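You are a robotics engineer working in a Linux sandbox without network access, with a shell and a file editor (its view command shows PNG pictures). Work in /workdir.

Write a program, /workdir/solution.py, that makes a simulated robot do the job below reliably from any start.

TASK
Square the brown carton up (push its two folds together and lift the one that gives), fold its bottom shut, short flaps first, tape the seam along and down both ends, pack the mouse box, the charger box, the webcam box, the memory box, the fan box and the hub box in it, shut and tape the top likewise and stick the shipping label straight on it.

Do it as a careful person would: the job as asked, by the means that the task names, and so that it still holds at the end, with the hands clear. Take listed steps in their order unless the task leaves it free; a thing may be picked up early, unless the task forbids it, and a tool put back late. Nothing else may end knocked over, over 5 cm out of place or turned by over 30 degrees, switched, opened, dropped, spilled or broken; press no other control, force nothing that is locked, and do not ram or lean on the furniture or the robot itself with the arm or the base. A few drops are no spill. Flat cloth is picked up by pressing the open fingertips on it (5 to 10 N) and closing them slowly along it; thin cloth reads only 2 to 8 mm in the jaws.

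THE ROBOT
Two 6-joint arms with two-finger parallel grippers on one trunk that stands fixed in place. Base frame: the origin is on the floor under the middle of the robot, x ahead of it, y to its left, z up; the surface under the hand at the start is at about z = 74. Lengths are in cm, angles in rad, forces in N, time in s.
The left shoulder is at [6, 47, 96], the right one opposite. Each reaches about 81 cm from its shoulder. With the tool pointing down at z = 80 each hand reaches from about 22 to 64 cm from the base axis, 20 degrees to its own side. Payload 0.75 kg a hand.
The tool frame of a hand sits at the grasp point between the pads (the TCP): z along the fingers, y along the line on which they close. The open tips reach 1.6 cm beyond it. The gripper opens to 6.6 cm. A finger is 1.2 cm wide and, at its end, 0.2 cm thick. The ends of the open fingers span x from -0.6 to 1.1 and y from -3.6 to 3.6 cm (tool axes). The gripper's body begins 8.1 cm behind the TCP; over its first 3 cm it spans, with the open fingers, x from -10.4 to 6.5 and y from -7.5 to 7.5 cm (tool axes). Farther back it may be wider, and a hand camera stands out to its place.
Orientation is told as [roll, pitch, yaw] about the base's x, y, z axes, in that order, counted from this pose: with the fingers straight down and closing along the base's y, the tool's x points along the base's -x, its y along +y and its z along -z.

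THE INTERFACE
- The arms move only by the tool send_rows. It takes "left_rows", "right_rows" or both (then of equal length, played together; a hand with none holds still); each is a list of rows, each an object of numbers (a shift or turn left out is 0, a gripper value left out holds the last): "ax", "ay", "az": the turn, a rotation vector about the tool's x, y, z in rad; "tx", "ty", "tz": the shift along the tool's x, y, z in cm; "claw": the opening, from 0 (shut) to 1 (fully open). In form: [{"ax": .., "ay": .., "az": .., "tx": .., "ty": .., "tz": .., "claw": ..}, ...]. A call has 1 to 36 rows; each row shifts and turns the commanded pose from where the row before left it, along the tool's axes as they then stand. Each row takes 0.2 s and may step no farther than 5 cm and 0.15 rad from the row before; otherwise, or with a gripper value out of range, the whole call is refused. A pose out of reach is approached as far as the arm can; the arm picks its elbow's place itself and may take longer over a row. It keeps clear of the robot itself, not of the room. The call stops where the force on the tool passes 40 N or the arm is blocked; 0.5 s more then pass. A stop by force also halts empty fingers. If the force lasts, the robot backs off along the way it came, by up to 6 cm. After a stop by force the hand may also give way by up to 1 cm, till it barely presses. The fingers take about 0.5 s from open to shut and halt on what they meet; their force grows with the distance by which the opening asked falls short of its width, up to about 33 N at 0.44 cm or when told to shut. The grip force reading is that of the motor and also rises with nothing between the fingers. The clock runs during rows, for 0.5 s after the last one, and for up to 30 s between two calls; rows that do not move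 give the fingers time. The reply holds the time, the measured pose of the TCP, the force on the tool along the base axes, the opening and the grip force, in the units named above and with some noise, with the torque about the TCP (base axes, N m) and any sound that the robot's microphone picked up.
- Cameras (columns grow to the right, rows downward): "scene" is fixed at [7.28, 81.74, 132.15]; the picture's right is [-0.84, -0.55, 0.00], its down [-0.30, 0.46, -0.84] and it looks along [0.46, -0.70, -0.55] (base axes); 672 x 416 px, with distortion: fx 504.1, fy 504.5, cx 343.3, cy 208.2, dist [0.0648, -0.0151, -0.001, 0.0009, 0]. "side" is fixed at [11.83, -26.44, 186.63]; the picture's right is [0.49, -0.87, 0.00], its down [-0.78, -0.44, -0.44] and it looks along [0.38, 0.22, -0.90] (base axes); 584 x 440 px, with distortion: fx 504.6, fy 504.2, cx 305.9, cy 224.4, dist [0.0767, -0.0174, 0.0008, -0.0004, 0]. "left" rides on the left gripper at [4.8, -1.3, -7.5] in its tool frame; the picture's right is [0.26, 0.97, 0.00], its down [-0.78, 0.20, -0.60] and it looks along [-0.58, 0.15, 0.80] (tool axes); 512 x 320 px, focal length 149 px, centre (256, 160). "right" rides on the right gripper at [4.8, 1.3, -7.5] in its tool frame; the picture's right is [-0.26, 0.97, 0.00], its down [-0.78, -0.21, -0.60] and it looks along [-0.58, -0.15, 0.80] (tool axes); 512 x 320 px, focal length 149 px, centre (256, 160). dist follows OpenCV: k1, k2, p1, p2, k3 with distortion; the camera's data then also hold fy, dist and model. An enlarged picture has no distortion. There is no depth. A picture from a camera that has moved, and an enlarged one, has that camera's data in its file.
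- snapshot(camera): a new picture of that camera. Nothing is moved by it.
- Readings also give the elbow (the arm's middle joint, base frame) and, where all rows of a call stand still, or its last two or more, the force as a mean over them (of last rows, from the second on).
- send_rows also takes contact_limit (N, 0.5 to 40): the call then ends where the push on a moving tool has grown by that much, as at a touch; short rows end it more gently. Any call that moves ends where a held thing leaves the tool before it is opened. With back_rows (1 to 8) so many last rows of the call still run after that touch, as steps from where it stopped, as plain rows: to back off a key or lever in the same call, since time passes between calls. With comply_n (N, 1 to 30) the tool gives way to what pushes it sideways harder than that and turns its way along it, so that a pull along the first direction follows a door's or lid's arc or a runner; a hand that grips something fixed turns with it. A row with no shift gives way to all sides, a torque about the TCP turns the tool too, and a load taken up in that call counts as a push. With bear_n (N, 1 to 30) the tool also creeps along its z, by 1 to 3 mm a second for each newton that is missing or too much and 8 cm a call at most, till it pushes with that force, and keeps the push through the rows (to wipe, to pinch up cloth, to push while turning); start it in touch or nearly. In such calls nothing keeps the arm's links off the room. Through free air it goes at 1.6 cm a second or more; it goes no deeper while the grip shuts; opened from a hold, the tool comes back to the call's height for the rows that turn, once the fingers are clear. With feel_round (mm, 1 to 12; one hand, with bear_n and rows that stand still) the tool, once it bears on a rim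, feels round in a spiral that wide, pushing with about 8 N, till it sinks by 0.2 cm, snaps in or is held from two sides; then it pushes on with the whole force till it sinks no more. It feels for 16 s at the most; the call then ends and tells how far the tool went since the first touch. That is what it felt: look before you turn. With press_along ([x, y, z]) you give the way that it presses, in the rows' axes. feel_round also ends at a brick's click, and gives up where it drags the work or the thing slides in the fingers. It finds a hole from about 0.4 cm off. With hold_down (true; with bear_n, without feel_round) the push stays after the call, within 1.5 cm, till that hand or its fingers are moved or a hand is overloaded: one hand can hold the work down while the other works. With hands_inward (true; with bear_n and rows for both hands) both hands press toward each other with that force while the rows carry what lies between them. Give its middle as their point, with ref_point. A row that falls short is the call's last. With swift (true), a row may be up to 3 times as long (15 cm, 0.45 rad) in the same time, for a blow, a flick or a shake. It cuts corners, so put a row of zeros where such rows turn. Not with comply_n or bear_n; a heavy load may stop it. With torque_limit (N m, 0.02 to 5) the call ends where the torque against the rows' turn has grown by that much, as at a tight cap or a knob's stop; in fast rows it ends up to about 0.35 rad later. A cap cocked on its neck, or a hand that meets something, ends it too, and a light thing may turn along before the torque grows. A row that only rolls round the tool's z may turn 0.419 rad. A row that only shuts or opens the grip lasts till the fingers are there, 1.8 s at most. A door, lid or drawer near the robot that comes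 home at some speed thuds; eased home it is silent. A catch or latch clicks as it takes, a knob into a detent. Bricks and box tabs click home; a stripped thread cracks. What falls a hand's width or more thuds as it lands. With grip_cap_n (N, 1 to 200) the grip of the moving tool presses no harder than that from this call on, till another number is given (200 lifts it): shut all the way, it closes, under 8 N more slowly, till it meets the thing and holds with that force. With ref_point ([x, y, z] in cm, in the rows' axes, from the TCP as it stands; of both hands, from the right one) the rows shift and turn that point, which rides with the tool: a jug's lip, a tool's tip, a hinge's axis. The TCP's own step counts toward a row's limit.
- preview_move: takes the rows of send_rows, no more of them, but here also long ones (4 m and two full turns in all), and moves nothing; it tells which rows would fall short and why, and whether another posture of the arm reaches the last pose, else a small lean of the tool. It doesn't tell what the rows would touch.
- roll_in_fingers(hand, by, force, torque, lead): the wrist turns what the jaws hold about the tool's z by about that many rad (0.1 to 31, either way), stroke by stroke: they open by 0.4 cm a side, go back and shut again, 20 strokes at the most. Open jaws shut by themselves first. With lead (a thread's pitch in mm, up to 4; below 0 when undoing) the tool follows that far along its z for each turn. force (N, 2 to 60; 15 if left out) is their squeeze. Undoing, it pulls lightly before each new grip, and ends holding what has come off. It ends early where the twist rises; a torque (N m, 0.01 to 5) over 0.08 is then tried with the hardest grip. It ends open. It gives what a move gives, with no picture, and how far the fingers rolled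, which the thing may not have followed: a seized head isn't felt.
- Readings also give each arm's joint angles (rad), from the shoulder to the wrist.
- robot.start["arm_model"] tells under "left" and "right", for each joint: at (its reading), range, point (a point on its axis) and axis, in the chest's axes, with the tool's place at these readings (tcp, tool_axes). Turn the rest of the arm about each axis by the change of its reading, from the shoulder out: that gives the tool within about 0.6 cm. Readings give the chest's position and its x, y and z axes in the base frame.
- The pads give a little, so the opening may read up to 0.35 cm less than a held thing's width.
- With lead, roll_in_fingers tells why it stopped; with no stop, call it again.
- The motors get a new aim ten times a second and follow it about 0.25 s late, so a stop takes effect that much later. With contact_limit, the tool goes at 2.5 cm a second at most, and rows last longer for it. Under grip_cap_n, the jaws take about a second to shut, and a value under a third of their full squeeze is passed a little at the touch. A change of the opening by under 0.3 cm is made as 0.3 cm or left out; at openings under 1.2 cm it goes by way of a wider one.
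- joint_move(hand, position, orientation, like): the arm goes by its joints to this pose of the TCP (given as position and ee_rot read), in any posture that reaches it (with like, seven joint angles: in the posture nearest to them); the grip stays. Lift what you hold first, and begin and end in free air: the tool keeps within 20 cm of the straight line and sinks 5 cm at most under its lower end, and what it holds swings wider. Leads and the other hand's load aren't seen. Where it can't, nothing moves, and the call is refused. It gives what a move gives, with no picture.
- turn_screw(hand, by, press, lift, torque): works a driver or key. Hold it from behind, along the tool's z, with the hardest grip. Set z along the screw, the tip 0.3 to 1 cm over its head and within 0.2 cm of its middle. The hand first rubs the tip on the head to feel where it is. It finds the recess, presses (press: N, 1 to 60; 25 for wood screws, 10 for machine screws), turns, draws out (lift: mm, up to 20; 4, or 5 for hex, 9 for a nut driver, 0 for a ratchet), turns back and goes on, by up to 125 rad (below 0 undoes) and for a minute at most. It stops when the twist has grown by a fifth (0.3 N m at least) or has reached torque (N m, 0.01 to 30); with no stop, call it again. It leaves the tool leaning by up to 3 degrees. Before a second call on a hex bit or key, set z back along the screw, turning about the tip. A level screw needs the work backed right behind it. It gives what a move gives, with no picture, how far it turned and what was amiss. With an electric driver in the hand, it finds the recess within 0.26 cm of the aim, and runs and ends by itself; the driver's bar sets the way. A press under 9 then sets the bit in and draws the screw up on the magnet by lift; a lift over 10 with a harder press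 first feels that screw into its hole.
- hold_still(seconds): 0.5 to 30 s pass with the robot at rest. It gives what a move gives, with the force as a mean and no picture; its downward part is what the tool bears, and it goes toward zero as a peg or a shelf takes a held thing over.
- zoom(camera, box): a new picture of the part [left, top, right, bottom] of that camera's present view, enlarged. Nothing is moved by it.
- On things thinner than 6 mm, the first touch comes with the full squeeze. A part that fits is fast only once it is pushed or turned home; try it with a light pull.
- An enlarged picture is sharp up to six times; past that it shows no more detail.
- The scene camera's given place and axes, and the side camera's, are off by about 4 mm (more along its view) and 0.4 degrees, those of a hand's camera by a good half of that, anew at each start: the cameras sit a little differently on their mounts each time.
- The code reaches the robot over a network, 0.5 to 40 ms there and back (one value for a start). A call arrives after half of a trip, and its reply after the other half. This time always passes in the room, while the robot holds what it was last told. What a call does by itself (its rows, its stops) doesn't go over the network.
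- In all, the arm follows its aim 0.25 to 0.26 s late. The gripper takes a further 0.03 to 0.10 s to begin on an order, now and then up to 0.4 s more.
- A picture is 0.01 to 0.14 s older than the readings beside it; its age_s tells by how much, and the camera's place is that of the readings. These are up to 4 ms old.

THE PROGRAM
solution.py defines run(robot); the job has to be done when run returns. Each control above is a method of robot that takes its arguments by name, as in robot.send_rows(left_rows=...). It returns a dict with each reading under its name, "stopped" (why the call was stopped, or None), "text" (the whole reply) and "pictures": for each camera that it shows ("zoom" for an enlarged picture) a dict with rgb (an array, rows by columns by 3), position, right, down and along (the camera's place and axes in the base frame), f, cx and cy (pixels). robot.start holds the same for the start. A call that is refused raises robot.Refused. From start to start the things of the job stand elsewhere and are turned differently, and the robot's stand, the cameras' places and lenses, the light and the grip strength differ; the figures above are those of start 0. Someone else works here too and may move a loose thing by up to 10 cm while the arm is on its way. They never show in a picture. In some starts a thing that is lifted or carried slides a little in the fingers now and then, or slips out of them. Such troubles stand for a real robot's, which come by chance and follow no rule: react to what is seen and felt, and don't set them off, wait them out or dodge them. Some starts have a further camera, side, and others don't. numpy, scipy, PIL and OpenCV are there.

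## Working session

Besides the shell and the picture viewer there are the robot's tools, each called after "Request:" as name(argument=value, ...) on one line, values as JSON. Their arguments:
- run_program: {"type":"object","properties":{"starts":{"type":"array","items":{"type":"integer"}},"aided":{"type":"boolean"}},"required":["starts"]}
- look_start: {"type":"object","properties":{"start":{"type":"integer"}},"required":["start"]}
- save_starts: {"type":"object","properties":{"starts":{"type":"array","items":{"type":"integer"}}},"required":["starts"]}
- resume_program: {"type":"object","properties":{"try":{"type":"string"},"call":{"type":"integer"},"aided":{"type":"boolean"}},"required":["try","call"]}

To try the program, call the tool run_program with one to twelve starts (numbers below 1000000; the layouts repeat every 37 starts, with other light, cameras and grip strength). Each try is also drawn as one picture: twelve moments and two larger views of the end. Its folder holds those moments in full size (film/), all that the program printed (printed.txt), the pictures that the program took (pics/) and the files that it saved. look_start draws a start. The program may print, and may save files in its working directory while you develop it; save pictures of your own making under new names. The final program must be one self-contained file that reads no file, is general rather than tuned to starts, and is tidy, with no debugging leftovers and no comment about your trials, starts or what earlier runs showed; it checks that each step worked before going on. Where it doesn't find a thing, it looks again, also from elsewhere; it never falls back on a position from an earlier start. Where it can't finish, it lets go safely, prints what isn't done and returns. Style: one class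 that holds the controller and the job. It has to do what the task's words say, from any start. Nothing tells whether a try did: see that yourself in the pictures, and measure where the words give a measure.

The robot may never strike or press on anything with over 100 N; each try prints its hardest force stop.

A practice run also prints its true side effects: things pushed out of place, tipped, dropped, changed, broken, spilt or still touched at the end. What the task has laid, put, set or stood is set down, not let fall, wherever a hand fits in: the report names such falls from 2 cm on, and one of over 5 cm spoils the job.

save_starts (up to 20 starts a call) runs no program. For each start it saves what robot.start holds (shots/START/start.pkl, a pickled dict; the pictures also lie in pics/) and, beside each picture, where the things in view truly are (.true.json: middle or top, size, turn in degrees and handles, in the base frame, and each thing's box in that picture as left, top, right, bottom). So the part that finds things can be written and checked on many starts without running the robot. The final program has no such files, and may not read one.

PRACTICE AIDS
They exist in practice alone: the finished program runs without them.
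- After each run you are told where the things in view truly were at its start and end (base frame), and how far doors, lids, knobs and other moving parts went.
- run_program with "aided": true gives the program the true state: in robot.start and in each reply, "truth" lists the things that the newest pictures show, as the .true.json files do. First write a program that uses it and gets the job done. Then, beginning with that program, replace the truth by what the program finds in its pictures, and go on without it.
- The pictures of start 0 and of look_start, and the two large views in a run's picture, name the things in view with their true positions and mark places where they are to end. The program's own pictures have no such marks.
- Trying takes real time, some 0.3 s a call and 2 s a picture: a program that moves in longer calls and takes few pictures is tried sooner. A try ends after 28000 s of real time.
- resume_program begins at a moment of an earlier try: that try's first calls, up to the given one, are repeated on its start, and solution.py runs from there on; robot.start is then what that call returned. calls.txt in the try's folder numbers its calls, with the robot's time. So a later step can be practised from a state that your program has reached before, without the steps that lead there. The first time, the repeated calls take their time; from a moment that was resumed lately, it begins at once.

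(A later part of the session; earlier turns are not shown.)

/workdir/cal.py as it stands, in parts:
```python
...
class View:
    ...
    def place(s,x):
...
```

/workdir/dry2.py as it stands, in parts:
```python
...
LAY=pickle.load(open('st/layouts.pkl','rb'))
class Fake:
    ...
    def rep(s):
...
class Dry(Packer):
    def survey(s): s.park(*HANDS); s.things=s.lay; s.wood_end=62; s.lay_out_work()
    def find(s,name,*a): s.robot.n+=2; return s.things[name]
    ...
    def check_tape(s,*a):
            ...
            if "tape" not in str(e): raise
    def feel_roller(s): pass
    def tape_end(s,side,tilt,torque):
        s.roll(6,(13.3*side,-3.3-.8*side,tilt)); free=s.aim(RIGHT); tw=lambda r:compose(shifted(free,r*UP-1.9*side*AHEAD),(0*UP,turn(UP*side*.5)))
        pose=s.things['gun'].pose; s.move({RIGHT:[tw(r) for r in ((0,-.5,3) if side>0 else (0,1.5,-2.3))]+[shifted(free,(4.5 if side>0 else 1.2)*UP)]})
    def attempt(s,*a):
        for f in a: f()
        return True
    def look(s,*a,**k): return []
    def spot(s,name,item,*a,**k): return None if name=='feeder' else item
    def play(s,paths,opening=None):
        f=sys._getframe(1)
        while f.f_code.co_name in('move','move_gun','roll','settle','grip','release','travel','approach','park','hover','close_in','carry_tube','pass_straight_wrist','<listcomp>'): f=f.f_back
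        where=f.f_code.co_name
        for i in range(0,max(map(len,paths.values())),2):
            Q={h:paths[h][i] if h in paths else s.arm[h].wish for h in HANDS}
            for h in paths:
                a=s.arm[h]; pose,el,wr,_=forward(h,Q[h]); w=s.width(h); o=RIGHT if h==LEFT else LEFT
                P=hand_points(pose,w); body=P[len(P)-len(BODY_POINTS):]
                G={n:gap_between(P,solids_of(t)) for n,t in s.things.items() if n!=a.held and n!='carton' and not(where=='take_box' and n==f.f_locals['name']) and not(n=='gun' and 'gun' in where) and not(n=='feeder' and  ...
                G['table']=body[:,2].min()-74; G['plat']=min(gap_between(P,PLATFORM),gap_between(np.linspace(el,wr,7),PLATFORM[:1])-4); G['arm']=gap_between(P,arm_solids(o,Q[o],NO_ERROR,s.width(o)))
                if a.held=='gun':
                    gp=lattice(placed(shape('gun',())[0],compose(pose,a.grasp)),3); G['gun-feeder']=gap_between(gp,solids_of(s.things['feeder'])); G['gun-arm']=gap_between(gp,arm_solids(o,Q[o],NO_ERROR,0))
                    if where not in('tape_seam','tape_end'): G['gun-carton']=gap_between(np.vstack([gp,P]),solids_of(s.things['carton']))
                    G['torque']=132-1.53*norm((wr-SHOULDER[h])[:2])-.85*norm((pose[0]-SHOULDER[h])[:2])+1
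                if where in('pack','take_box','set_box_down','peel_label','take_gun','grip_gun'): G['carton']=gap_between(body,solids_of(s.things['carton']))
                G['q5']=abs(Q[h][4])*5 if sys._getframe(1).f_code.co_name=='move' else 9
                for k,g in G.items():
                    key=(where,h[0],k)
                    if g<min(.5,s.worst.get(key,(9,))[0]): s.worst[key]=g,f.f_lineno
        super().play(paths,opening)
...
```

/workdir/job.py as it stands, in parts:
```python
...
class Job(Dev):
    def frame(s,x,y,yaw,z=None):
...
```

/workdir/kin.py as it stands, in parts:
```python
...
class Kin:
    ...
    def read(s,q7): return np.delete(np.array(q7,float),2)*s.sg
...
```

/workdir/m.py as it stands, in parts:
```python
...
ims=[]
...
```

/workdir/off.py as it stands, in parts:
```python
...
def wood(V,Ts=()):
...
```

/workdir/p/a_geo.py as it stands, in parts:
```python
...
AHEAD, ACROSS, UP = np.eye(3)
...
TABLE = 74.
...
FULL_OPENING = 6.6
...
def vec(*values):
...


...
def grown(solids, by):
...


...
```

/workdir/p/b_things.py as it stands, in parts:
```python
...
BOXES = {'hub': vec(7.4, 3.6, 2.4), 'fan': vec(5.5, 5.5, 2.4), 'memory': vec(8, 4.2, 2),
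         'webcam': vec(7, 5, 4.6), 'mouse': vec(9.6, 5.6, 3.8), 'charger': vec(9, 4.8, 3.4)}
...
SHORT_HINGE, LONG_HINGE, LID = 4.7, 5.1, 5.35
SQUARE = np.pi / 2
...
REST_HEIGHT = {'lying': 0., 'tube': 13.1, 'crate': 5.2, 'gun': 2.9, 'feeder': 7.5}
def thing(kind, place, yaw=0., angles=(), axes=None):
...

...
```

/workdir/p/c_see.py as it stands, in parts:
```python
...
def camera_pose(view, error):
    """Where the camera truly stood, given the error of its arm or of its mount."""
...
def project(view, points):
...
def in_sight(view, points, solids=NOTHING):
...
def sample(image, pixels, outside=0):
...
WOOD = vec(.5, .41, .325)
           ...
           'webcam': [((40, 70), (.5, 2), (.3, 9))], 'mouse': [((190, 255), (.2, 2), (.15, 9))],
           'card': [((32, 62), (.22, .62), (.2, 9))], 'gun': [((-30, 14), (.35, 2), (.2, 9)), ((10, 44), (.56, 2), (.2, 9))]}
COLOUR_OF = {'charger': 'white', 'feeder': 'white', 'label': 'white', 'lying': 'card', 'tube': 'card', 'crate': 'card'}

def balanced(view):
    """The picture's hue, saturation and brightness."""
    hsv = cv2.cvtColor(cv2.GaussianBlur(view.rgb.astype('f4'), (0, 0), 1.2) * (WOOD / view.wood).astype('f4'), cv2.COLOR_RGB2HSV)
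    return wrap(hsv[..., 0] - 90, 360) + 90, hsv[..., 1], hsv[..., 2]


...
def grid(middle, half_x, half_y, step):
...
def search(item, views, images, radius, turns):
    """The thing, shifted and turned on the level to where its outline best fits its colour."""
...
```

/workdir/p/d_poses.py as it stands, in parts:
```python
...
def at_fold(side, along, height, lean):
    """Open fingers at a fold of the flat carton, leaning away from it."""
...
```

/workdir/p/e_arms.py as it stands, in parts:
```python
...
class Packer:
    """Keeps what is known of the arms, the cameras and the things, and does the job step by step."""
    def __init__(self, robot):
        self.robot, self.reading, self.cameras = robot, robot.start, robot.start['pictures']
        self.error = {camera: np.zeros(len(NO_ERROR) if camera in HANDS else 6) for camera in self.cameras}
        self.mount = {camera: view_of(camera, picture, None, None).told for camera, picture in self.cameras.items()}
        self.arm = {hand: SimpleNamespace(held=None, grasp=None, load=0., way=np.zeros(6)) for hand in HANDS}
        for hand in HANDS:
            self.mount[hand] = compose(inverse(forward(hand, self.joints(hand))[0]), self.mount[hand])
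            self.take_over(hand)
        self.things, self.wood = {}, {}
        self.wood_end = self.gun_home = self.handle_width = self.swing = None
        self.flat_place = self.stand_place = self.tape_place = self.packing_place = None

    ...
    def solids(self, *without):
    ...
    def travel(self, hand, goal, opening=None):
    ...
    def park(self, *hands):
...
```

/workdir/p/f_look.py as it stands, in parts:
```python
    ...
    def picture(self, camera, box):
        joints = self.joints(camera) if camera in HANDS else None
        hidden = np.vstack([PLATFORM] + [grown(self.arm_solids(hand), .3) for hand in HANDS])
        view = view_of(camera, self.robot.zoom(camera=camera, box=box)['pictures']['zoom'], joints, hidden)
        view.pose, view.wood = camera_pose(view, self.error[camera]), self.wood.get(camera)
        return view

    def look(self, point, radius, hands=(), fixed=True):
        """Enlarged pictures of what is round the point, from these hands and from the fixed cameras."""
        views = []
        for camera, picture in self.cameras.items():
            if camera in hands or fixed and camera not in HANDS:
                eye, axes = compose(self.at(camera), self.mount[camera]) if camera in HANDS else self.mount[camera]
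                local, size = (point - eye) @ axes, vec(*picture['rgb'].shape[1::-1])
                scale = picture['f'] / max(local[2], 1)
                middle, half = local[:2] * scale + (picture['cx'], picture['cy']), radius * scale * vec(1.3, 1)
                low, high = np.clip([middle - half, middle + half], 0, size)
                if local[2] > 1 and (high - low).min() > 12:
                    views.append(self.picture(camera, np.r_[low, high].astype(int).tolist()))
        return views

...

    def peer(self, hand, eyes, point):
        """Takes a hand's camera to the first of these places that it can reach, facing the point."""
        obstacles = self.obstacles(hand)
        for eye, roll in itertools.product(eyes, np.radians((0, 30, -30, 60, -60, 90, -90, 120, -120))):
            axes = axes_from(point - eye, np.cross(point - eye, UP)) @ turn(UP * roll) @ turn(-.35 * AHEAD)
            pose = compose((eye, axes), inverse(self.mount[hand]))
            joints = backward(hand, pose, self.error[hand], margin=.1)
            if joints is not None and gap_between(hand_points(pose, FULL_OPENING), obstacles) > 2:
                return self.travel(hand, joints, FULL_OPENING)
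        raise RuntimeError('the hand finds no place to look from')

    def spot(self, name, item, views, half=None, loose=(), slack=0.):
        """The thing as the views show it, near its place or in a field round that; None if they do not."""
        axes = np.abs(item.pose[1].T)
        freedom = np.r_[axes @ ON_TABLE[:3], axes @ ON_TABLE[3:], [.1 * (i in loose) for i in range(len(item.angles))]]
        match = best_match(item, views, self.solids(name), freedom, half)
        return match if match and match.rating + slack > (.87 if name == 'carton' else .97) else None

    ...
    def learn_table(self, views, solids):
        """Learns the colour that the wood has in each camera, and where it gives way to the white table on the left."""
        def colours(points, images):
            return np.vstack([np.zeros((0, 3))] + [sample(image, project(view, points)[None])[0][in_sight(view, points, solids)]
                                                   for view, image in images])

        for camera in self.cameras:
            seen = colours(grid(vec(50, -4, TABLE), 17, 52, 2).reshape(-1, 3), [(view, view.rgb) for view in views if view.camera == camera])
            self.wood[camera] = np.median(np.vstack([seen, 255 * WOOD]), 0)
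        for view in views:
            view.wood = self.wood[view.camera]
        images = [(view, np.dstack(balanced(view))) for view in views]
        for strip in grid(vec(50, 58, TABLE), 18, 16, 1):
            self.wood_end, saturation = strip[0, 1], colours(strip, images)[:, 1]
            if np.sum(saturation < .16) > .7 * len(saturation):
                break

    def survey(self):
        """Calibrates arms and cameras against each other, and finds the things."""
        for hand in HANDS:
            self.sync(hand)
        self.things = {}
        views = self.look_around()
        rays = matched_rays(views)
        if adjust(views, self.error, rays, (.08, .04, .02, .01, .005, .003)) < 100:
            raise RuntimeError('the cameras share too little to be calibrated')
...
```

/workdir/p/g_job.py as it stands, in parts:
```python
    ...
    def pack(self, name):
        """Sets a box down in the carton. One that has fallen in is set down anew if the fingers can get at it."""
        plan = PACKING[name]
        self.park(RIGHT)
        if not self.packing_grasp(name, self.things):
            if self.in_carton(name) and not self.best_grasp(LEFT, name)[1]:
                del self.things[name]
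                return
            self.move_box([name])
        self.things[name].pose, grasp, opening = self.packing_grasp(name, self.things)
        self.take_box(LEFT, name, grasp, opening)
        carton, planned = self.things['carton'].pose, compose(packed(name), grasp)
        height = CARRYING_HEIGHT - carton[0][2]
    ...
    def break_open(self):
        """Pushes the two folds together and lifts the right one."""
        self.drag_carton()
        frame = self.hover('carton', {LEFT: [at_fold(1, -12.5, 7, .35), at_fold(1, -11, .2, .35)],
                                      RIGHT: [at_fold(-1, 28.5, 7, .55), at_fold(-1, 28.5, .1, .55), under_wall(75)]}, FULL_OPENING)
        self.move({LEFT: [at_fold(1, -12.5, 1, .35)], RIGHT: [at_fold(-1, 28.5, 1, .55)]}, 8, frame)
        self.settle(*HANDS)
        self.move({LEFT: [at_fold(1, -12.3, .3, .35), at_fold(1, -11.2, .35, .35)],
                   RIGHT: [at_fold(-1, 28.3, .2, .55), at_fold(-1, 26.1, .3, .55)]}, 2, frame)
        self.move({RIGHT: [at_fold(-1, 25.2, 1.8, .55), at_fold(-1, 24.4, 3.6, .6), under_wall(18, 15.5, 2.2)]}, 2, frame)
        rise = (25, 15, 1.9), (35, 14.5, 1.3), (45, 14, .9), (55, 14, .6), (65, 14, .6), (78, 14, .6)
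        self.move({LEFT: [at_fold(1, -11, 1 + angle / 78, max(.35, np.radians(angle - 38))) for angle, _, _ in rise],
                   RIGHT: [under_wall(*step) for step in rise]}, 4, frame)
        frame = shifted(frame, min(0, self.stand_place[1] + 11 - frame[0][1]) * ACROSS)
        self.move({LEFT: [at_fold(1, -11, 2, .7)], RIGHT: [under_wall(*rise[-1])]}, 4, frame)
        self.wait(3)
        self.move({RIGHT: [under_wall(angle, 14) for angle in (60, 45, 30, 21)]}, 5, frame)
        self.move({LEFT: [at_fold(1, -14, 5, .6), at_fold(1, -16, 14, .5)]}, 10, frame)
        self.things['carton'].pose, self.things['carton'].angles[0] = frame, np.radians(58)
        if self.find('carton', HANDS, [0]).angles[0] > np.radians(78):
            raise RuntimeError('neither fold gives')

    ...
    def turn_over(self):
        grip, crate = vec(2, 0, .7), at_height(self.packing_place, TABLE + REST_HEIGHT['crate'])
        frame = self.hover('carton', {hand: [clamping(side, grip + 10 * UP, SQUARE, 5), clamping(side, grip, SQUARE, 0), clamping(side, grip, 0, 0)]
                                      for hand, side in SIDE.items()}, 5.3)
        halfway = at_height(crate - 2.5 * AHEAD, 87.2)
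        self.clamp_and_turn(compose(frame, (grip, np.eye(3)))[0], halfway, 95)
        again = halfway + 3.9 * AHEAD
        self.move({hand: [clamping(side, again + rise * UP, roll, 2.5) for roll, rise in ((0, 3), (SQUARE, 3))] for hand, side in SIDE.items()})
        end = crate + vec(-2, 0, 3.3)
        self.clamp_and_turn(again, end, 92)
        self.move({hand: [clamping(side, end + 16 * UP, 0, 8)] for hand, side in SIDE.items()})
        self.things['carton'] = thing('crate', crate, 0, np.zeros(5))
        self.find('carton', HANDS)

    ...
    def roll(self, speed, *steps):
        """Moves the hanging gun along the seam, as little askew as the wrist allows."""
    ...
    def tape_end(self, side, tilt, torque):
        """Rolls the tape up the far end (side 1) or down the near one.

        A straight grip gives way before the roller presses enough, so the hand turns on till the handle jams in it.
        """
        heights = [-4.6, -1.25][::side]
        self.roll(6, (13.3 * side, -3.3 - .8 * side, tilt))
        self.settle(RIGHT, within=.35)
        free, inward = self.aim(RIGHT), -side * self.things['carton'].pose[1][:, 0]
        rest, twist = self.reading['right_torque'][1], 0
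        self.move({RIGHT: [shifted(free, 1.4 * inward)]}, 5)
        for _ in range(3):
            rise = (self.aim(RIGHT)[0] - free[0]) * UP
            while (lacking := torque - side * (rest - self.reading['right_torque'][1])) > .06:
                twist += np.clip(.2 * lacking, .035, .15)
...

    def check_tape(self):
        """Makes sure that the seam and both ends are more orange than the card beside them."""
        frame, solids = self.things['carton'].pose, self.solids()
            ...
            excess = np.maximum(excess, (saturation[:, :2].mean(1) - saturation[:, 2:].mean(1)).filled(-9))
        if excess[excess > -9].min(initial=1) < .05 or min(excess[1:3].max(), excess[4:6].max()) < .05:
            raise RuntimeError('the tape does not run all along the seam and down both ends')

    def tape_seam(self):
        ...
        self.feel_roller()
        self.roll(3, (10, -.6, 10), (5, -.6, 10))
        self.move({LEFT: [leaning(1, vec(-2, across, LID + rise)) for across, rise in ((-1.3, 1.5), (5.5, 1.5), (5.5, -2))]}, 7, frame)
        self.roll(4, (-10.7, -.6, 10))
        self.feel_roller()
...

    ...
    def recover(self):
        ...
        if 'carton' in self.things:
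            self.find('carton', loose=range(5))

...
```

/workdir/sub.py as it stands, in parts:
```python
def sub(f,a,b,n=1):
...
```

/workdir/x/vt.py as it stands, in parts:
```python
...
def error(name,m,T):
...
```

View /workdir/runs/086_start2/film.png

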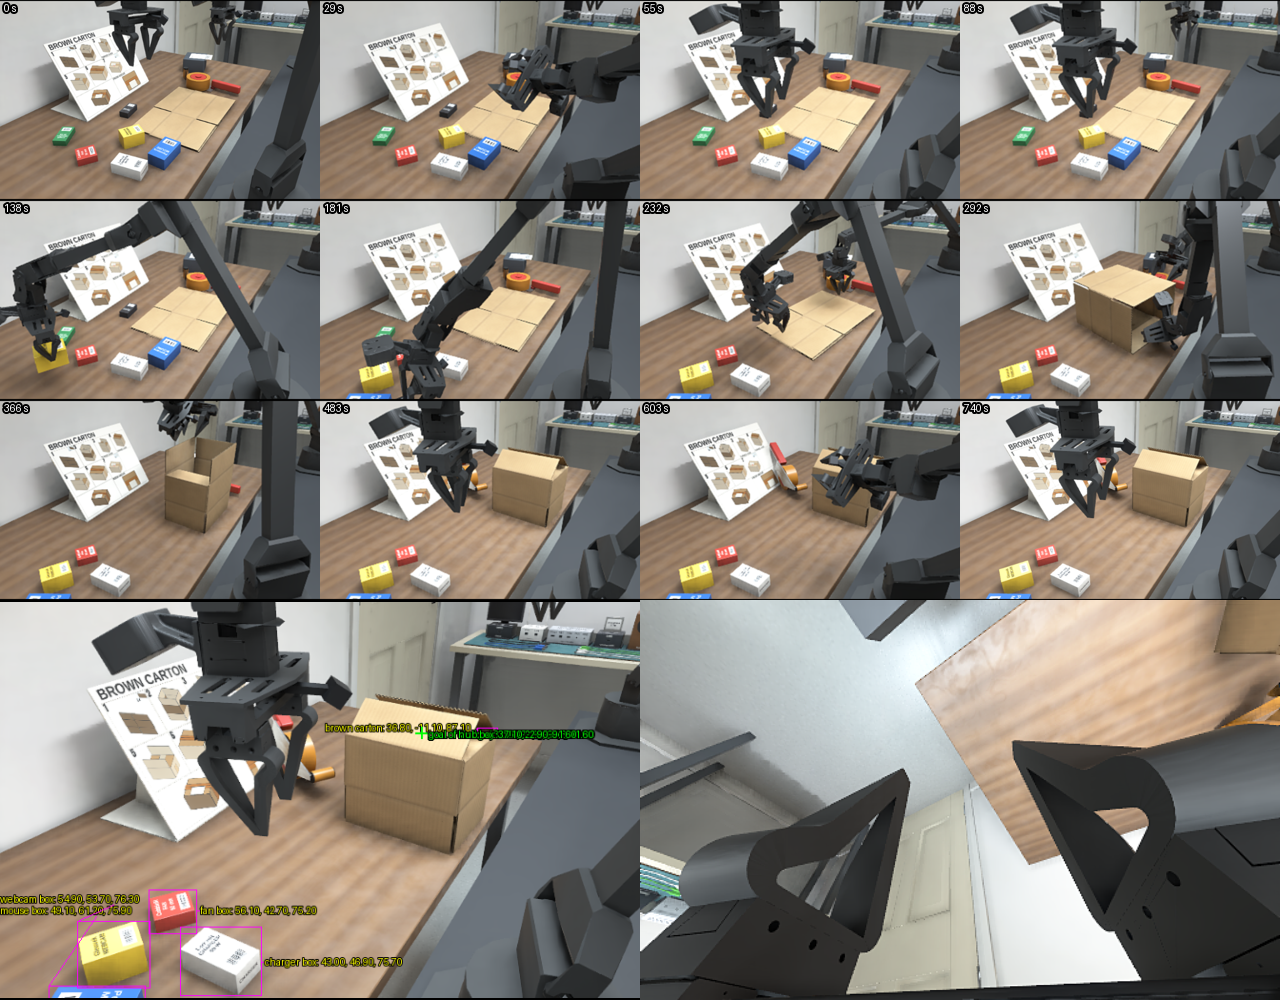

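```bash
cd /workdir && cat sub.py && python3 - <<'E'
from sub import *
sub('c',"'card': [((32, 62), (.22, .62), (.2, 9))], 'gun'","'card': [((32, 62), (.22, .62), (.2, 9)), ((32, 100), (.12, .62), (.6, 9))],\n           'gun'")
sub('c','''def balanced(view):''','''def table_colours(view, solids):
    """The colours of the wooden table where the view shows it."""
    points = grid(vec(50, -4, TABLE), 17, 52, 1.5).reshape(-1, 3)
    return sample(view.rgb, project(view, points)[None])[0][in_sight(view, points, solids)]


def wood_in(view, solids, usual):
    """The colour of the wood in this view; the usual one if it shows little of the table."""
    return np.median(np.vstack([table_colours(view, solids)] + [usual] * 20), 0)


def balanced(view):''')
sub('f',"        view.pose, view.wood = camera_pose(view, self.error[camera]), self.wood.get(camera)\n",
"        view.pose = camera_pose(view, self.error[camera])\n        view.wood = wood_in(view, grown(self.solids(), 1), self.wood[camera])\n")
sub('e',"self.things, self.wood = {}, {}","self.things, self.wood, self.taped_shut = {}, dict.fromkeys(self.cameras, 255 * WOOD), False")
rep('f','        def colours(points, images):','    def survey(self):','''        for camera in self.cameras:
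            self.wood[camera] = np.median(np.vstack([255 * WOOD] + [table_colours(view, solids) for view in views if view.camera == camera]), 0)
        for view in views:
            view.wood = wood_in(view, solids, self.wood[view.camera])
        images = [balanced(view)[1] for view in views]
        for strip in grid(vec(50, 58, TABLE), 18, 16, 1):
            self.wood_end = strip[0, 1]
            saturation = np.concatenate([sample(image, project(view, strip)[None])[0][in_sight(view, strip, solids)]
                                         for view, image in zip(views, images)])
            if np.sum(saturation < .16) > .7 * len(saturation):
                break

''')
sub('f',"(.87 if name == 'carton' else .97)","(.8 if name == 'carton' else .97)")
sub('f','''        """Takes a hand's camera to the first of these places that it can reach, facing the point."""''','''        """Pictures of the point from the first of these places that the hand's camera can reach; none if there is no such place."""''')
sub('f','''                return self.travel(hand, joints, FULL_OPENING)
        raise RuntimeError('the hand finds no place to look from')''','''                self.travel(hand, joints, FULL_OPENING)
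                return self.look(point, radius, [hand], fixed=False)
        return []''')
sub('f',"def peer(self, hand, eyes, point):","def peer(self, hand, eyes, point, radius):")
sub('f',"for eye, roll in itertools.product(eyes, np.radians((0, 30, -30, 60, -60, 90, -90, 120, -120))):","for eye, roll in itertools.product(eyes, np.radians((0, 30, -30, 60, -60, 90, -90, 120, -120, 150, -150, 180))):")
rep('g',"        views = []\n        for side, point in","        self.park(RIGHT)\n        excess",'''        far, near = ([(side * out, across, LID + rise) for out in (23, 19) for across in (-8, -12, -16) for rise in (4, 8, 12, 16)]
                     for side in (1, -1))
        above = [(along, across, LID + rise) for rise in (16, 20) for across in (-13, -9) for along in (0, -5)]
        views = [view for eyes, point, radius in ((far, points[1], 8), (above, points[11], 13), (near, points[4], 8))
                 for view in self.peer(RIGHT, frame[0] + np.dot(eyes, frame[1].T), point.mean(0), radius)]
''')
sub('g','''"""Makes sure that the seam and both ends are more orange than the card beside them."""''','''"""Makes sure that the seam and both ends are more orange than the card beside them, in some view where the tape does not glare."""''')
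sub('g',"if excess[excess > -9].min(initial=1) < .05 or min(excess[1:3].max(), excess[4:6].max()) < .05:","if excess[excess > -9].min(initial=1) < .05 or min(excess[1:3].max(), excess[4:6].max(), np.median(excess[6:])) < .05:")
sub('g',"""        self.roll(3, (10, -.6, 10), (5, -.6, 10))
""","""        self.roll(3, (10, -.6, 10), (5, -.6, 10))
        self.taped_shut = True
""")
sub('g',"self.find('carton', loose=range(5))","self.find('carton', loose=() if self.taped_shut else range(5))")
sub('g',"        self.things['carton'] = thing('crate', crate, 0, np.zeros(5))\n","        self.things['carton'], self.taped_shut = thing('crate', crate, 0, np.zeros(5)), False\n")
sub('g',"RIGHT: [at_fold(-1, 28.3, .2, .55), at_fold(-1, 26.1, .3, .55)]}","RIGHT: [at_fold(-1, 28.1, .4, .55), at_fold(-1, 26.1, .45, .55)]}")
E
grep -n 'peer' p/*.py; python3 - <<'E'
import re
s=open('/workdir/dry2.py').read()
s=s.replace("    def feel_roller(s): pass","    def feel_roller(s): pass\n    def peer(s,*a):\n        s.seen=0; Packer.peer(s,*a)\n        if not s.seen: s.worst[('peer','r','%.0f'%a[2][0])]=(-1,0)\n        return []")
s=s.replace("def look(s,*a,**k): return []","def look(s,*a,**k): s.seen=1; return []")
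s=s.replace("and not (n in BOXES and n==f.f_locals.get('name'))","and not (n in BOXES and n==f.f_locals.get('name')) and where!='nudge_to_wall'")
open('/workdir/dry2.py','w').write(s)
E
python3 dry2.py 27 14 9
```

```text
def sub(f,a,b,n=1):
    f='/workdir/p/'+{'a':'a_geo','b':'b_things','c':'c_see','d':'d_poses','e':'e_arms','f':'f_look','g':'g_job'}.get(f,f)+'.py'
    s=open(f).read(); assert s.count(a)>=1,('missing',a); assert n==0 or s.count(a)==n,('count',s.count(a),a); open(f,'w').write(s.replace(a,b))
def rep(f,a,z,b):
    """replace from a up to (not including) z"""
    f='/workdir/p/'+{'a':'a_geo','b':'b_things','c':'c_see','d':'d_poses','e':'e_arms','f':'f_look','g':'g_job'}.get(f,f)+'.py'
    s=open(f).read(); assert s.count(a)==1,(s.count(a),a); i=s.index(a); j=s.index(z,i+1) if z else len(s); open(f,'w').write(s[:i]+b+s[j:])
p/f_look.py:39:    def peer(self, hand, eyes, point, radius):
p/g_job.py:585:                 for view in self.peer(RIGHT, frame[0] + np.dot(eyes, frame[1].T), point.mean(0), radius)]
27 ok y0 15 calls 442 rows 3081 15s break_open/l/mouse:0.4@1507
14 ok y0 10 calls 440 rows 3109 16s 
9 ok y0 19 calls 453 rows 3117 16s take_gun/r/gun-feeder:0.2@1761 put_gun_back/r/gun-feeder:0.2@1778
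```

```bash
cd /workdir && for s in 24 25 26 27 28 31 32 34 35 14; do echo "== $s"; grep -E 'spot carton.*\| tape_seam:18(4[0-9]|63)' runs/092_start$s/log.txt | sed -E 's/^ *([0-9]+) spot carton ([a-z]+) (\[[^]]*\]) yaw ([-0-9.]+) .* moved ([0-9.]+) .*/\1 \2 \3 \4 m\5;/' | tr '\n' ' ' | cut -c1-330; echo; done; cat > x/pr.py <<'E'
import sys
sys.argv=['x']
src=open('/workdir/dry2.py').read().split('for n in [int(a)')[0]
exec(src)
rng=np.random.default_rng(0)
for n in (27,9,30,5,14,36):
  for k in range(4):
    r=Fake(n); p=r.p=Dry(r); p.lay=dict(LAY[n]); p.worst={}; p.survey()
    for b in BOXES: p.things.pop(b)
    p.things['gun']=thing('gun',p.gun_home[0],0,(),p.gun_home[1])
    kind=('tube','crate')[k%2]; pl=p.tape_place+rng.uniform(-2.5,2.5,3)*(1,1,0)+(74+REST_HEIGHT[kind])*UP; yaw=rng.uniform(-.16,.16)
    if n==27 and k==0: pl,yaw=vec(38.86,-4.12,87.1),.15
    p.things['carton']=thing(kind,pl,yaw,[0]+[SQUARE]*4)
    t=time.time(); p.check_tape(); print(n,kind,pl,'%.2f'%yaw,{k:v for k,v in p.worst.items()},'%.1fs'%(time.time()-t))
E
./px pr
```

```text
== 24
243 tube [37.5  -6.67 87.1 ] -0.7 m0.0; 298 tube [37.77 -5.72 87.1 ] -0.0 m1.0; 339 tube [37.79 -6.24 87.1 ] 0.2 m0.5; 392 tube [37.99 -5.04 87.1 ] 0.9 m1.2; 436 tube [38.  -5.6 87.1] 0.5 m0.5; 488 tube [37.98 -3.8  87.1 ] 0.6 m1.8; 529 tube [37.98 -4.39 87.1 ] 0.4 m0.5; 582 tube [38.12 -2.69 87.1 ] 1.8 m1.7; 905 crate [37.61 -5

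== 25
339 tube [37.41 -6.81 87.1 ] -0.5 m0.1; 394 tube [37.59 -5.15 87.1 ] 0.5 m1.7; 707 crate [38.51 -5.72 79.2 ] 0.0 m0.1; 763 crate [38.37 -5.37 79.2 ] -1.0 m0.4; 

== 26
288 tube [37.83 -6.19 87.1 ] -0.7 m0.0; 343 tube [37.84 -4.69 87.1 ] -0.8 m1.5; 649 crate [38.01 -5.76 79.2 ] 0.7 m0.1; 709 crate [37.86 -5.41 79.2 ] -0.4 m0.4; 

== 27
372 tube [37.64 -6.35 87.1 ] -0.1 m0.0; 442 tube [38.86 -4.12 87.1 ] 8.6 m2.5; 

== 28
318 tube [37.36 -7.01 87.1 ] -0.2 m0.0; 376 tube [37.59 -5.41 87.1 ] 0.4 m1.6; 679 crate [37.73 -5.88 79.2 ] 0.9 m0.1; 737 crate [37.45 -4.92 79.2 ] -1.1 m1.0; 

== 31
284 tube [37.64 -6.57 87.1 ] -0.5 m0.0; 337 tube [37.8  -4.96 87.1 ] 0.5 m1.6; 652 crate [38.1  -5.62 79.2 ] 0.3 m0.0; 708 crate [37.8  -4.47 79.2 ] -0.6 m1.2; 

== 32
295 tube [37.46 -6.95 87.1 ] -0.1 m0.0; 351 tube [37.55 -5.3  87.1 ] 0.2 m1.6; 394 tube [37.56 -5.86 87.1 ] 0.2 m0.5; 453 tube [37.96 -4.3  87.1 ] 1.9 m1.6; 496 tube [37.99 -4.8  87.1 ] 1.9 m0.5; 557 tube [38.28 -3.44 87.1 ] 2.7 m1.4; 859 crate [37.72 -6.26 79.2 ] 0.5 m0.1; 914 crate [37.51 -5.42 79.2 ] -0.1 m0.9; 

== 34
290 tube [37.73 -6.43 87.1 ] -0.3 m0.0; 347 tube [37.87 -4.99 87.1 ] 0.6 m1.4; 652 crate [38.04 -5.89 79.2 ] 0.3 m0.0; 707 crate [37.79 -5.11 79.2 ] -0.9 m0.8; 

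== 35
286 tube [37.48 -6.7  87.1 ] -0.2 m0.0; 343 tube [37.88 -5.48 87.1 ] 1.0 m1.3; 649 crate [37.88 -5.75 79.2 ] 0.3 m0.1; 706 crate [37.79 -5.2  79.2 ] -0.8 m0.6; 

== 14
262 tube [37.42 -6.4  87.1 ] -0.4 m0.0; 316 tube [37.61 -5.2  87.1 ] 0.2 m1.2; 358 tube [37.62 -5.71 87.1 ] 0.2 m0.5; 412 tube [37.75 -4.68 87.1 ] 0.7 m1.0; 453 tube [37.75 -5.2  87.1 ] 0.7 m0.5; 507 tube [37.99 -4.08 87.1 ] 1.5 m1.1; 550 tube [38.02 -4.58 87.1 ] 1.6 m0.5; 607 tube [38.27 -3.46 87.1 ] 2.4 m1.2; 

27 tube [38.86 -4.12 87.1 ] 0.15 {} 1.0s
27 crate [39.17 -3.75 79.2 ] 0.07 {} 0.3s
27 tube [37.82 -3.64 87.1 ] -0.16 {} 0.6s
27 crate [39.39 -8.14 79.2 ] -0.10 {} 0.4s
9 tube [39.42 -3.29 87.1 ] -0.02 {} 1.0s
9 crate [35.24 -5.38 79.2 ] 0.05 {} 0.5s
9 tube [38.18 -4.08 87.1 ] 0.15 {} 1.0s
9 crate [38.53 -2.74 79.2 ] -0.04 {} 0.4s
30 tube [35.78 -2.95 87.1 ] -0.06 {} 0.6s
30 crate [37.53 -2.11 79.2 ] -0.05 {} 0.4s
30 tube [37.96 -4.94 87.1 ] -0.05 {} 0.9s
30 crate [37.06 -2.1  79.2 ] 0.04 {} 0.4s
5 tube [35.52 -4.34 87.1 ] -0.08 {} 0.6s
5 crate [39.48 -8.21 79.2 ] -0.11 {} 0.4s
5 tube [37.35 -4.52 87.1 ] -0.14 {} 0.7s
5 crate [37.12 -7.51 79.2 ] 0.03 {} 0.4s
14 tube [36.59 -5.14 87.1 ] 0.14 {} 1.0s
14 crate [36.93 -7.97 79.2 ] 0.14 {} 0.4s
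14 tube [37.3  -3.73 87.1 ] -0.02 {} 1.0s
14 crate [38.2  -3.52 79.2 ] -0.01 {} 0.4s
36 tube [38.89 -6.01 87.1 ] 0.09 {} 1.0s
36 crate [37.17 -4.83 79.2 ] 0.14 {} 0.4s
36 tube [35.67 -4.85 87.1 ] 0.15 {} 1.0s
36 crate [35.17 -4.18 79.2 ] 0.15 {} 0.7s
```

```bash
cd /workdir && sed -n '/ 372 spot/,/ 430 t/p' runs/092_start27/log.txt | cut -c1-170; python3 m.py 092_start27 3 660 'f03[89]*_held.jpg' 'f04[0-3]*_held.jpg'
```

```text
   372 spot carton tube [37.64 -6.35 87.1 ] yaw -0.1 [-0. 90. 90. 91. 91.] q0.93 c0.42 moved 0.0 | err [0.13 0.1  0.  ] -0.1 bab=89 baw=90 frb=90 leb=90 lew=90 rib=90 riw
    . 373 t614 r [ 51.2  -6.3 108.4] lag[-0.3  0.   0.4] F[-0. -1. -2.] w2.18 T0.12 h-3.7 roll:1779 tape_end:1795 tape_seam:1847
    . 374 t614 r [ 51.6  -6.4 107.9] lag[ 0.1 -0.1 -0. ] F[-8. -4. -5.] w2.18 T0.17 h-4.1 settle:960 tape_end:1796 tape_seam:1847
    . 375 t615 r [ 50.6  -6.6 107. ] lag[ 0.5 -0.2 -0.9] F[12.  3. -6.] w2.18 T-0.36 h-5.0 tape_end:1799 tape_seam:1847
    . 376 t616 r [ 50.5  -6.5 107.3] lag[ 0.5 -0.2 -0.7] F[12.  4. -6.] w2.30 T-0.64 h-4.7 tape_end:1806 tape_seam:1847
    377 heard: rip
    . 377 t617 r [ 50.5  -6.5 107.3] lag[ 0.6 -0.2 -0.7] F[10.  3. -5.] w2.38 T-0.63 h-4.5 tape_end:1806 tape_seam:1847
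    . 378 t618 r [ 50.5  -6.6 107.3] lag[ 0.6 -0.2 -0.7] F[15.  4. -6.] w2.46 T-0.74 h-4.3 tape_end:1806 tape_seam:1847
    . 379 t618 r [ 50.4  -6.6 107.3] lag[ 0.6 -0.3 -0.6] F[12.  2. -5.] w2.54 T-0.78 h-4.1 tape_end:1806 tape_seam:1847
    . 380 t619 r [ 50.4  -6.6 107.4] lag[ 0.6 -0.3 -0.6] F[14.  3. -6.] w2.61 T-0.87 h-3.9 tape_end:1806 tape_seam:1847
    . 381 t620 r [ 50.4  -6.6 107.5] lag[ 0.6 -0.3 -0.4] F[12.  3. -6.] w2.65 T-0.91 h-3.6 tape_end:1806 tape_seam:1847
   384 gauge gun slid [ 0.58  0.17 -0.14] [0.9 0.6 0.3] w 2.65 | err [ 0.29 -0.02 -0.27] 1.2 tilt 90 | gauge_gun:1762 tape_end:1807 tape_seam:1847
    . 385 t621 r [ 50.5  -6.6 108. ] lag[ 0.7 -0.2 -0.7] F[ 6.  1. -8.] w2.65 T-0.71 h-4.7 tape_end:1810 tape_seam:1847
    386 heard: rip, rip
    . 386 t625 r [ 50.5  -6.6 111.6] lag[ 0.7 -0.3 -0.7] F[ 6. -0. -8.] w2.65 T-0.68 h-1.1 tape_end:1810 tape_seam:1847
    . 387 t626 r [ 51.4  -6.4 114. ] lag[-0.2 -0.   0.3] F[-7. -3. -5.] w2.18 T0.17 h2.2 tape_end:1814 tape_seam:1847
   390 gauge gun slid [ 0.24 -0.08 -0.08] [-0.6  1.4  0.2] w 2.18 | err [ 0.26 -0.09 -0.28] 6.5 tilt 91 | gauge_gun:1762 tape_end:1815 tape_seam:1847
    . 391 t628 r [ 47.4  -6.1 115.3] lag[ 0.1  0.2 -0.6] F[10.  4. -3.] w2.18 T0.14 h2.4 roll:1779 tape_seam:1848
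    392 heard: rip
    . 392 t630 r [ 47.2  -6.2 113.8] lag[-0.2  0.2  1.2] F[2. 1. 4.] w2.18 T0.09 h0.9 roll:1779 tape_seam:1849
    393 heard: rip, rip
    . 393 t633 r [ 42.2  -6.4 113.7] lag[-0.2 -0.1  1.7] F[6. 3. 4.] w2.18 T-0.12 h1.1 roll:1779 tape_seam:1851
    . 394 t636 l [35.7  0.3 93.2] lag[ 0.1 -0.2  1.8] F[-2.  3. 13.] w0.00 tape_seam:1852
    395 heard: rip, rip, rip
    . 395 t640 r [ 26.4  -6.4 113.7] lag[-0.3 -0.1  1.7] F[4. 2. 5.] w2.18 T0.02 h1.2 roll:1779 tape_seam:1853
    . 396 t643 r [ 21.6  -6.2 113.9] lag[-0.1  0.1 -0.1] F[ 5.  5. -4.] w2.18 T0.14 h1.4 roll:1779 tape_seam:1855
    . 397 t645 r [ 14.8  -6.2 110.9] lag[-0.1  0.1 -0.1] F[ 3.  6. -6.] w2.18 T0.25 h0.2 roll:1779 tape_seam:1856
    . 398 t647 r [  8.8  -8.6 103. ] lag[-0.2 -0.   0.4] F[0. 0. 0.] w2.18 T0.36 h-2.5 roll:1779 tape_end:1795 tape_seam:1857
    . 399 t648 r [  8.9  -8.6 102.6] lag[-0.1  0.  -0.1] F[-1. -4. -4.] w2.18 T0.38 h-2.6 settle:960 tape_end:1796 tape_seam:1857
    . 400 t649 r [ 10.1  -8.5 102.7] lag[-0.3  0.1  0.1] F[-4. -6. -1.] w2.22 T0.51 h-2.6 tape_end:1799 tape_seam:1857
    . 401 t650 r [ 10.3  -8.5 102.8] lag[-0.3  0.1  0.1] F[-4. -5. -3.] w2.42 T0.76 h-0.5 tape_end:1806 tape_seam:1857
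    402 heard: rip
    . 402 t651 r [ 10.2  -8.5 102.7] lag[-0.5  0.1  0.1] F[-4. -3. -6.] w2.57 T0.92 h0.9 tape_end:1806 tape_seam:1857
    . 403 t652 r [ 10.3  -8.5 102.9] lag[-0.4  0.2  0.2] F[-5. -4. -4.] w2.69 T0.98 h2.0 tape_end:1806 tape_seam:1857
    . 404 t653 r [ 10.3  -8.4 102.9] lag[-0.5  0.2  0.2] F[-6. -5. -3.] w2.81 T1.15 h2.8 tape_end:1806 tape_seam:1857
    . 405 t654 r [ 10.1  -8.4 102.8] lag[-0.7  0.2  0.1] F[-7. -2. -4.] w2.85 T1.34 h3.3 tape_end:1806 tape_seam:1857
   408 gauge gun slid [ 0.79 -0.08  0.09] [-0.8 -2.   1.1] w 2.85 | err [ 0.21  0.05 -0.11] 0.0 tilt 89 | gauge_gun:1762 tape_end:1807 tape_seam:1857
    409 heard: rip
    . 409 t656 r [ 10.4  -8.4 105.1] lag[-0.4  0.2 -0.3] F[ -4.   2. -10.] w2.85 T1.19 h-1.4 tape_end:1810 tape_seam:1857
    410 heard: rip
    . 410 t660 r [ 10.3  -8.6 102.3] lag[-0.5  0.   0.3] F[-4.  0.  1.] w2.85 T0.92 h-4.1 tape_end:1810 tape_seam:1857
    . 411 t661 r [ 10.1  -8.6 102.2] lag[-0.8  0.   0.2] F[-6. -2. -1.] w2.89 T1.41 h-3.4 tape_end:1806 tape_seam:1857
   414 gauge gun slid [-0.    0.04 -0.01] [-0.  0.  1.] w 2.89 | err [ 0.3   0.11 -0.11] -0.0 tilt 89 | gauge_gun:1762 tape_end:1807 tape_seam:1857
    415 heard: rip
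    . 415 t664 r [ 10.3  -8.4 104.6] lag[-0.6  0.2 -0.4] F[ -7.   1. -11.] w2.89 T1.39 h-1.3 tape_end:1810 tape_seam:1857
    416 heard: rip
    . 416 t668 r [ 10.2  -8.5 101.5] lag[-0.7  0.1  0.3] F[-5. -1.  1.] w2.92 T1.00 h-4.2 tape_end:1810 tape_seam:1857
    . 417 t669 r [ 10.1  -8.5 101.3] lag[-0.8  0.1  0.1] F[-9. -3.  0.] w2.92 T1.56 h-3.4 tape_end:1806 tape_seam:1857
   420 gauge gun slid [-0.    0.16  0.07] [-0.8 -0.   2.2] w 2.92 | err [ 0.28  0.07 -0.15] -0.2 tilt 88 | gauge_gun:1762 tape_end:1807 tape_seam:1857
    421 heard: rip
    . 421 t672 r [ 10.1  -8.4 103.5] lag[-0.8  0.2 -0.3] F[ -8.   1. -12.] w2.96 T1.39 h-0.7 tape_end:1810 tape_seam:1857
    422 heard: rip, rip
    . 422 t676 r [10.1 -8.5 99.6] lag[-0.9  0.1  0.2] F[-8. -0. -1.] w2.96 T1.27 h-4.6 tape_end:1810 tape_seam:1857
    423 heard: snap
    . 423 t678 r [  9.   -8.4 103. ] lag[0.  0.2 0.1] F[  1.   1. -11.] w2.89 T0.23 h-8.3 tape_end:1814 tape_seam:1857
   426 gauge gun slid [-0.01  0.36 -0.05] [ 0.  -0.1  2.5] w 2.89 | err [ 0.25  0.14 -0.19] -0.7 tilt 91 | gauge_gun:1762 tape_end:1815 tape_seam:1857
    . 427 t683 r [ 16.9  -6.5 122.2] lag[ 0.  -0.1  0. ] F[-3. -3. -6.] w2.65 T0.22 h9.0 roll:1779 tape_seam:1858
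    . 428 t685 l [ 35.7  11.  101.3] lag[-0. -0. -0.] F[ 4. -4. -1.] w0.00 tape_seam:1859
    . 429 t688 r [ 45.4 -22.6 118.4] lag[-0.3 -0.2  0.3] F[-7.  0. -6.] w2.18 T-0.03 h12.1 tape_seam:1860
    . 430 t690 r [ 46.5 -26.  119.2] lag[-0.  -0.1 -0.2] F[ 7.  1. -3.] w2.18 T0.27 h5.7 put_gun_back:1766 tape_seam:1861
/workdir/runs/092_start27 7
```

```bash
cd /workdir && for d in runs/092_* runs/088_*; do echo -n "${d:5}: "; grep -E 'tape_end:1(810|[0-9]+) tape_seam|heard' $d/log.txt | python3 -c "
import sys,re
L=sys.stdin.read().split('\n'); out=[]; h=''
ups=[l for l in L if 'tape_end' in l and ' . ' in l]
import collections
line=None
for l in L:
    if 'gauge gun' in l and line is None: line=int(re.search(r'tape_end:(\d+)',l)[1])+3
k=0
for l in L:
    if 'heard' in l: h=l; continue
    m=re.search(r'\. (\d+) .* h([-0-9.]+) tape_end:(\d+) tape_seam:(\d+)',l)
    if m and int(m[3])==line:
        k+=1
        if k%2==0: out.append('%s%s/%d'%('F' if float(m[2])>-2.5 else 'N',m[2],h.count('rip') if h.split()[0]==m[1] else 0))
print(' '.join(out))"; done
```

```text
092_start14: F-1.2/2 N-4.4/2 F-1.1/2 N-4.5/2 F-1.0/2 N-4.5/2 F-1.8/2 N-4.5/2
092_start24: F-1.1/2 N-4.3/2 F-1.1/2 N-4.0/2 F-1.2/2 N-4.2/2 F-1.0/2 N-4.2/2 F-1.8/2 N-4.2/2
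092_start25: F-1.1/2 N-4.2/2 F-1.0/2 N-4.3/2
092_start26: F-1.1/2 N-4.2/2 F-1.0/2 N-4.2/2
092_start27: F-1.1/2 N-4.1/1 N-4.2/1 N-4.6/2
092_start28: F-1.1/2 N-4.3/2 F-1.3/2 N-4.4/2
092_start31: F-1.3/2 N-4.4/2 F-1.0/2 N-4.2/2
092_start32: F-0.8/2 N-4.0/2 F-1.0/2 N-4.3/1 N-4.2/2 F-1.0/2 N-4.2/1 N-4.4/2 F-0.9/2 N-4.4/2
092_start34: F-1.5/2 N-4.3/2 F-1.6/2 N-4.3/2
092_start35: F-1.1/2 N-4.2/2 F-1.0/2 N-4.2/2
088_start10: F-1.1/2 N-4.2/2 F-1.7/2 N-4.5/2 F-1.6/2 N-4.1/2 F-1.8/2 N-4.5/2 F-1.1/2 N-4.2/2
088_start12: F-1.4/2 N-4.3/2 F-1.1/2 N-4.3/2 F-1.6/2 N-4.1/2 F-1.5/2 N-4.1/2 F-1.2/2 N-4.1/1 N-4.1/0 N-4.1/0
088_start14: 
088_start17: F-1.3/2 N-4.4/2 F-1.2/2 N-4.1/2
088_start18: 
088_start20: 
088_start21: F-1.2/2 N-4.1/2 F-1.2/2 N-4.2/2
088_start22: F-1.0/2 N-4.4/2
```

```bash
cd /workdir && python3 - <<'E'
from sub import *
sub('g',"heights = [-4.6, -1.25][::side]","heights = [-4.6, -1.25] if side > 0 else [-1.25, -4.85]")
E
./build keep=1
```

```text
(no output)
```

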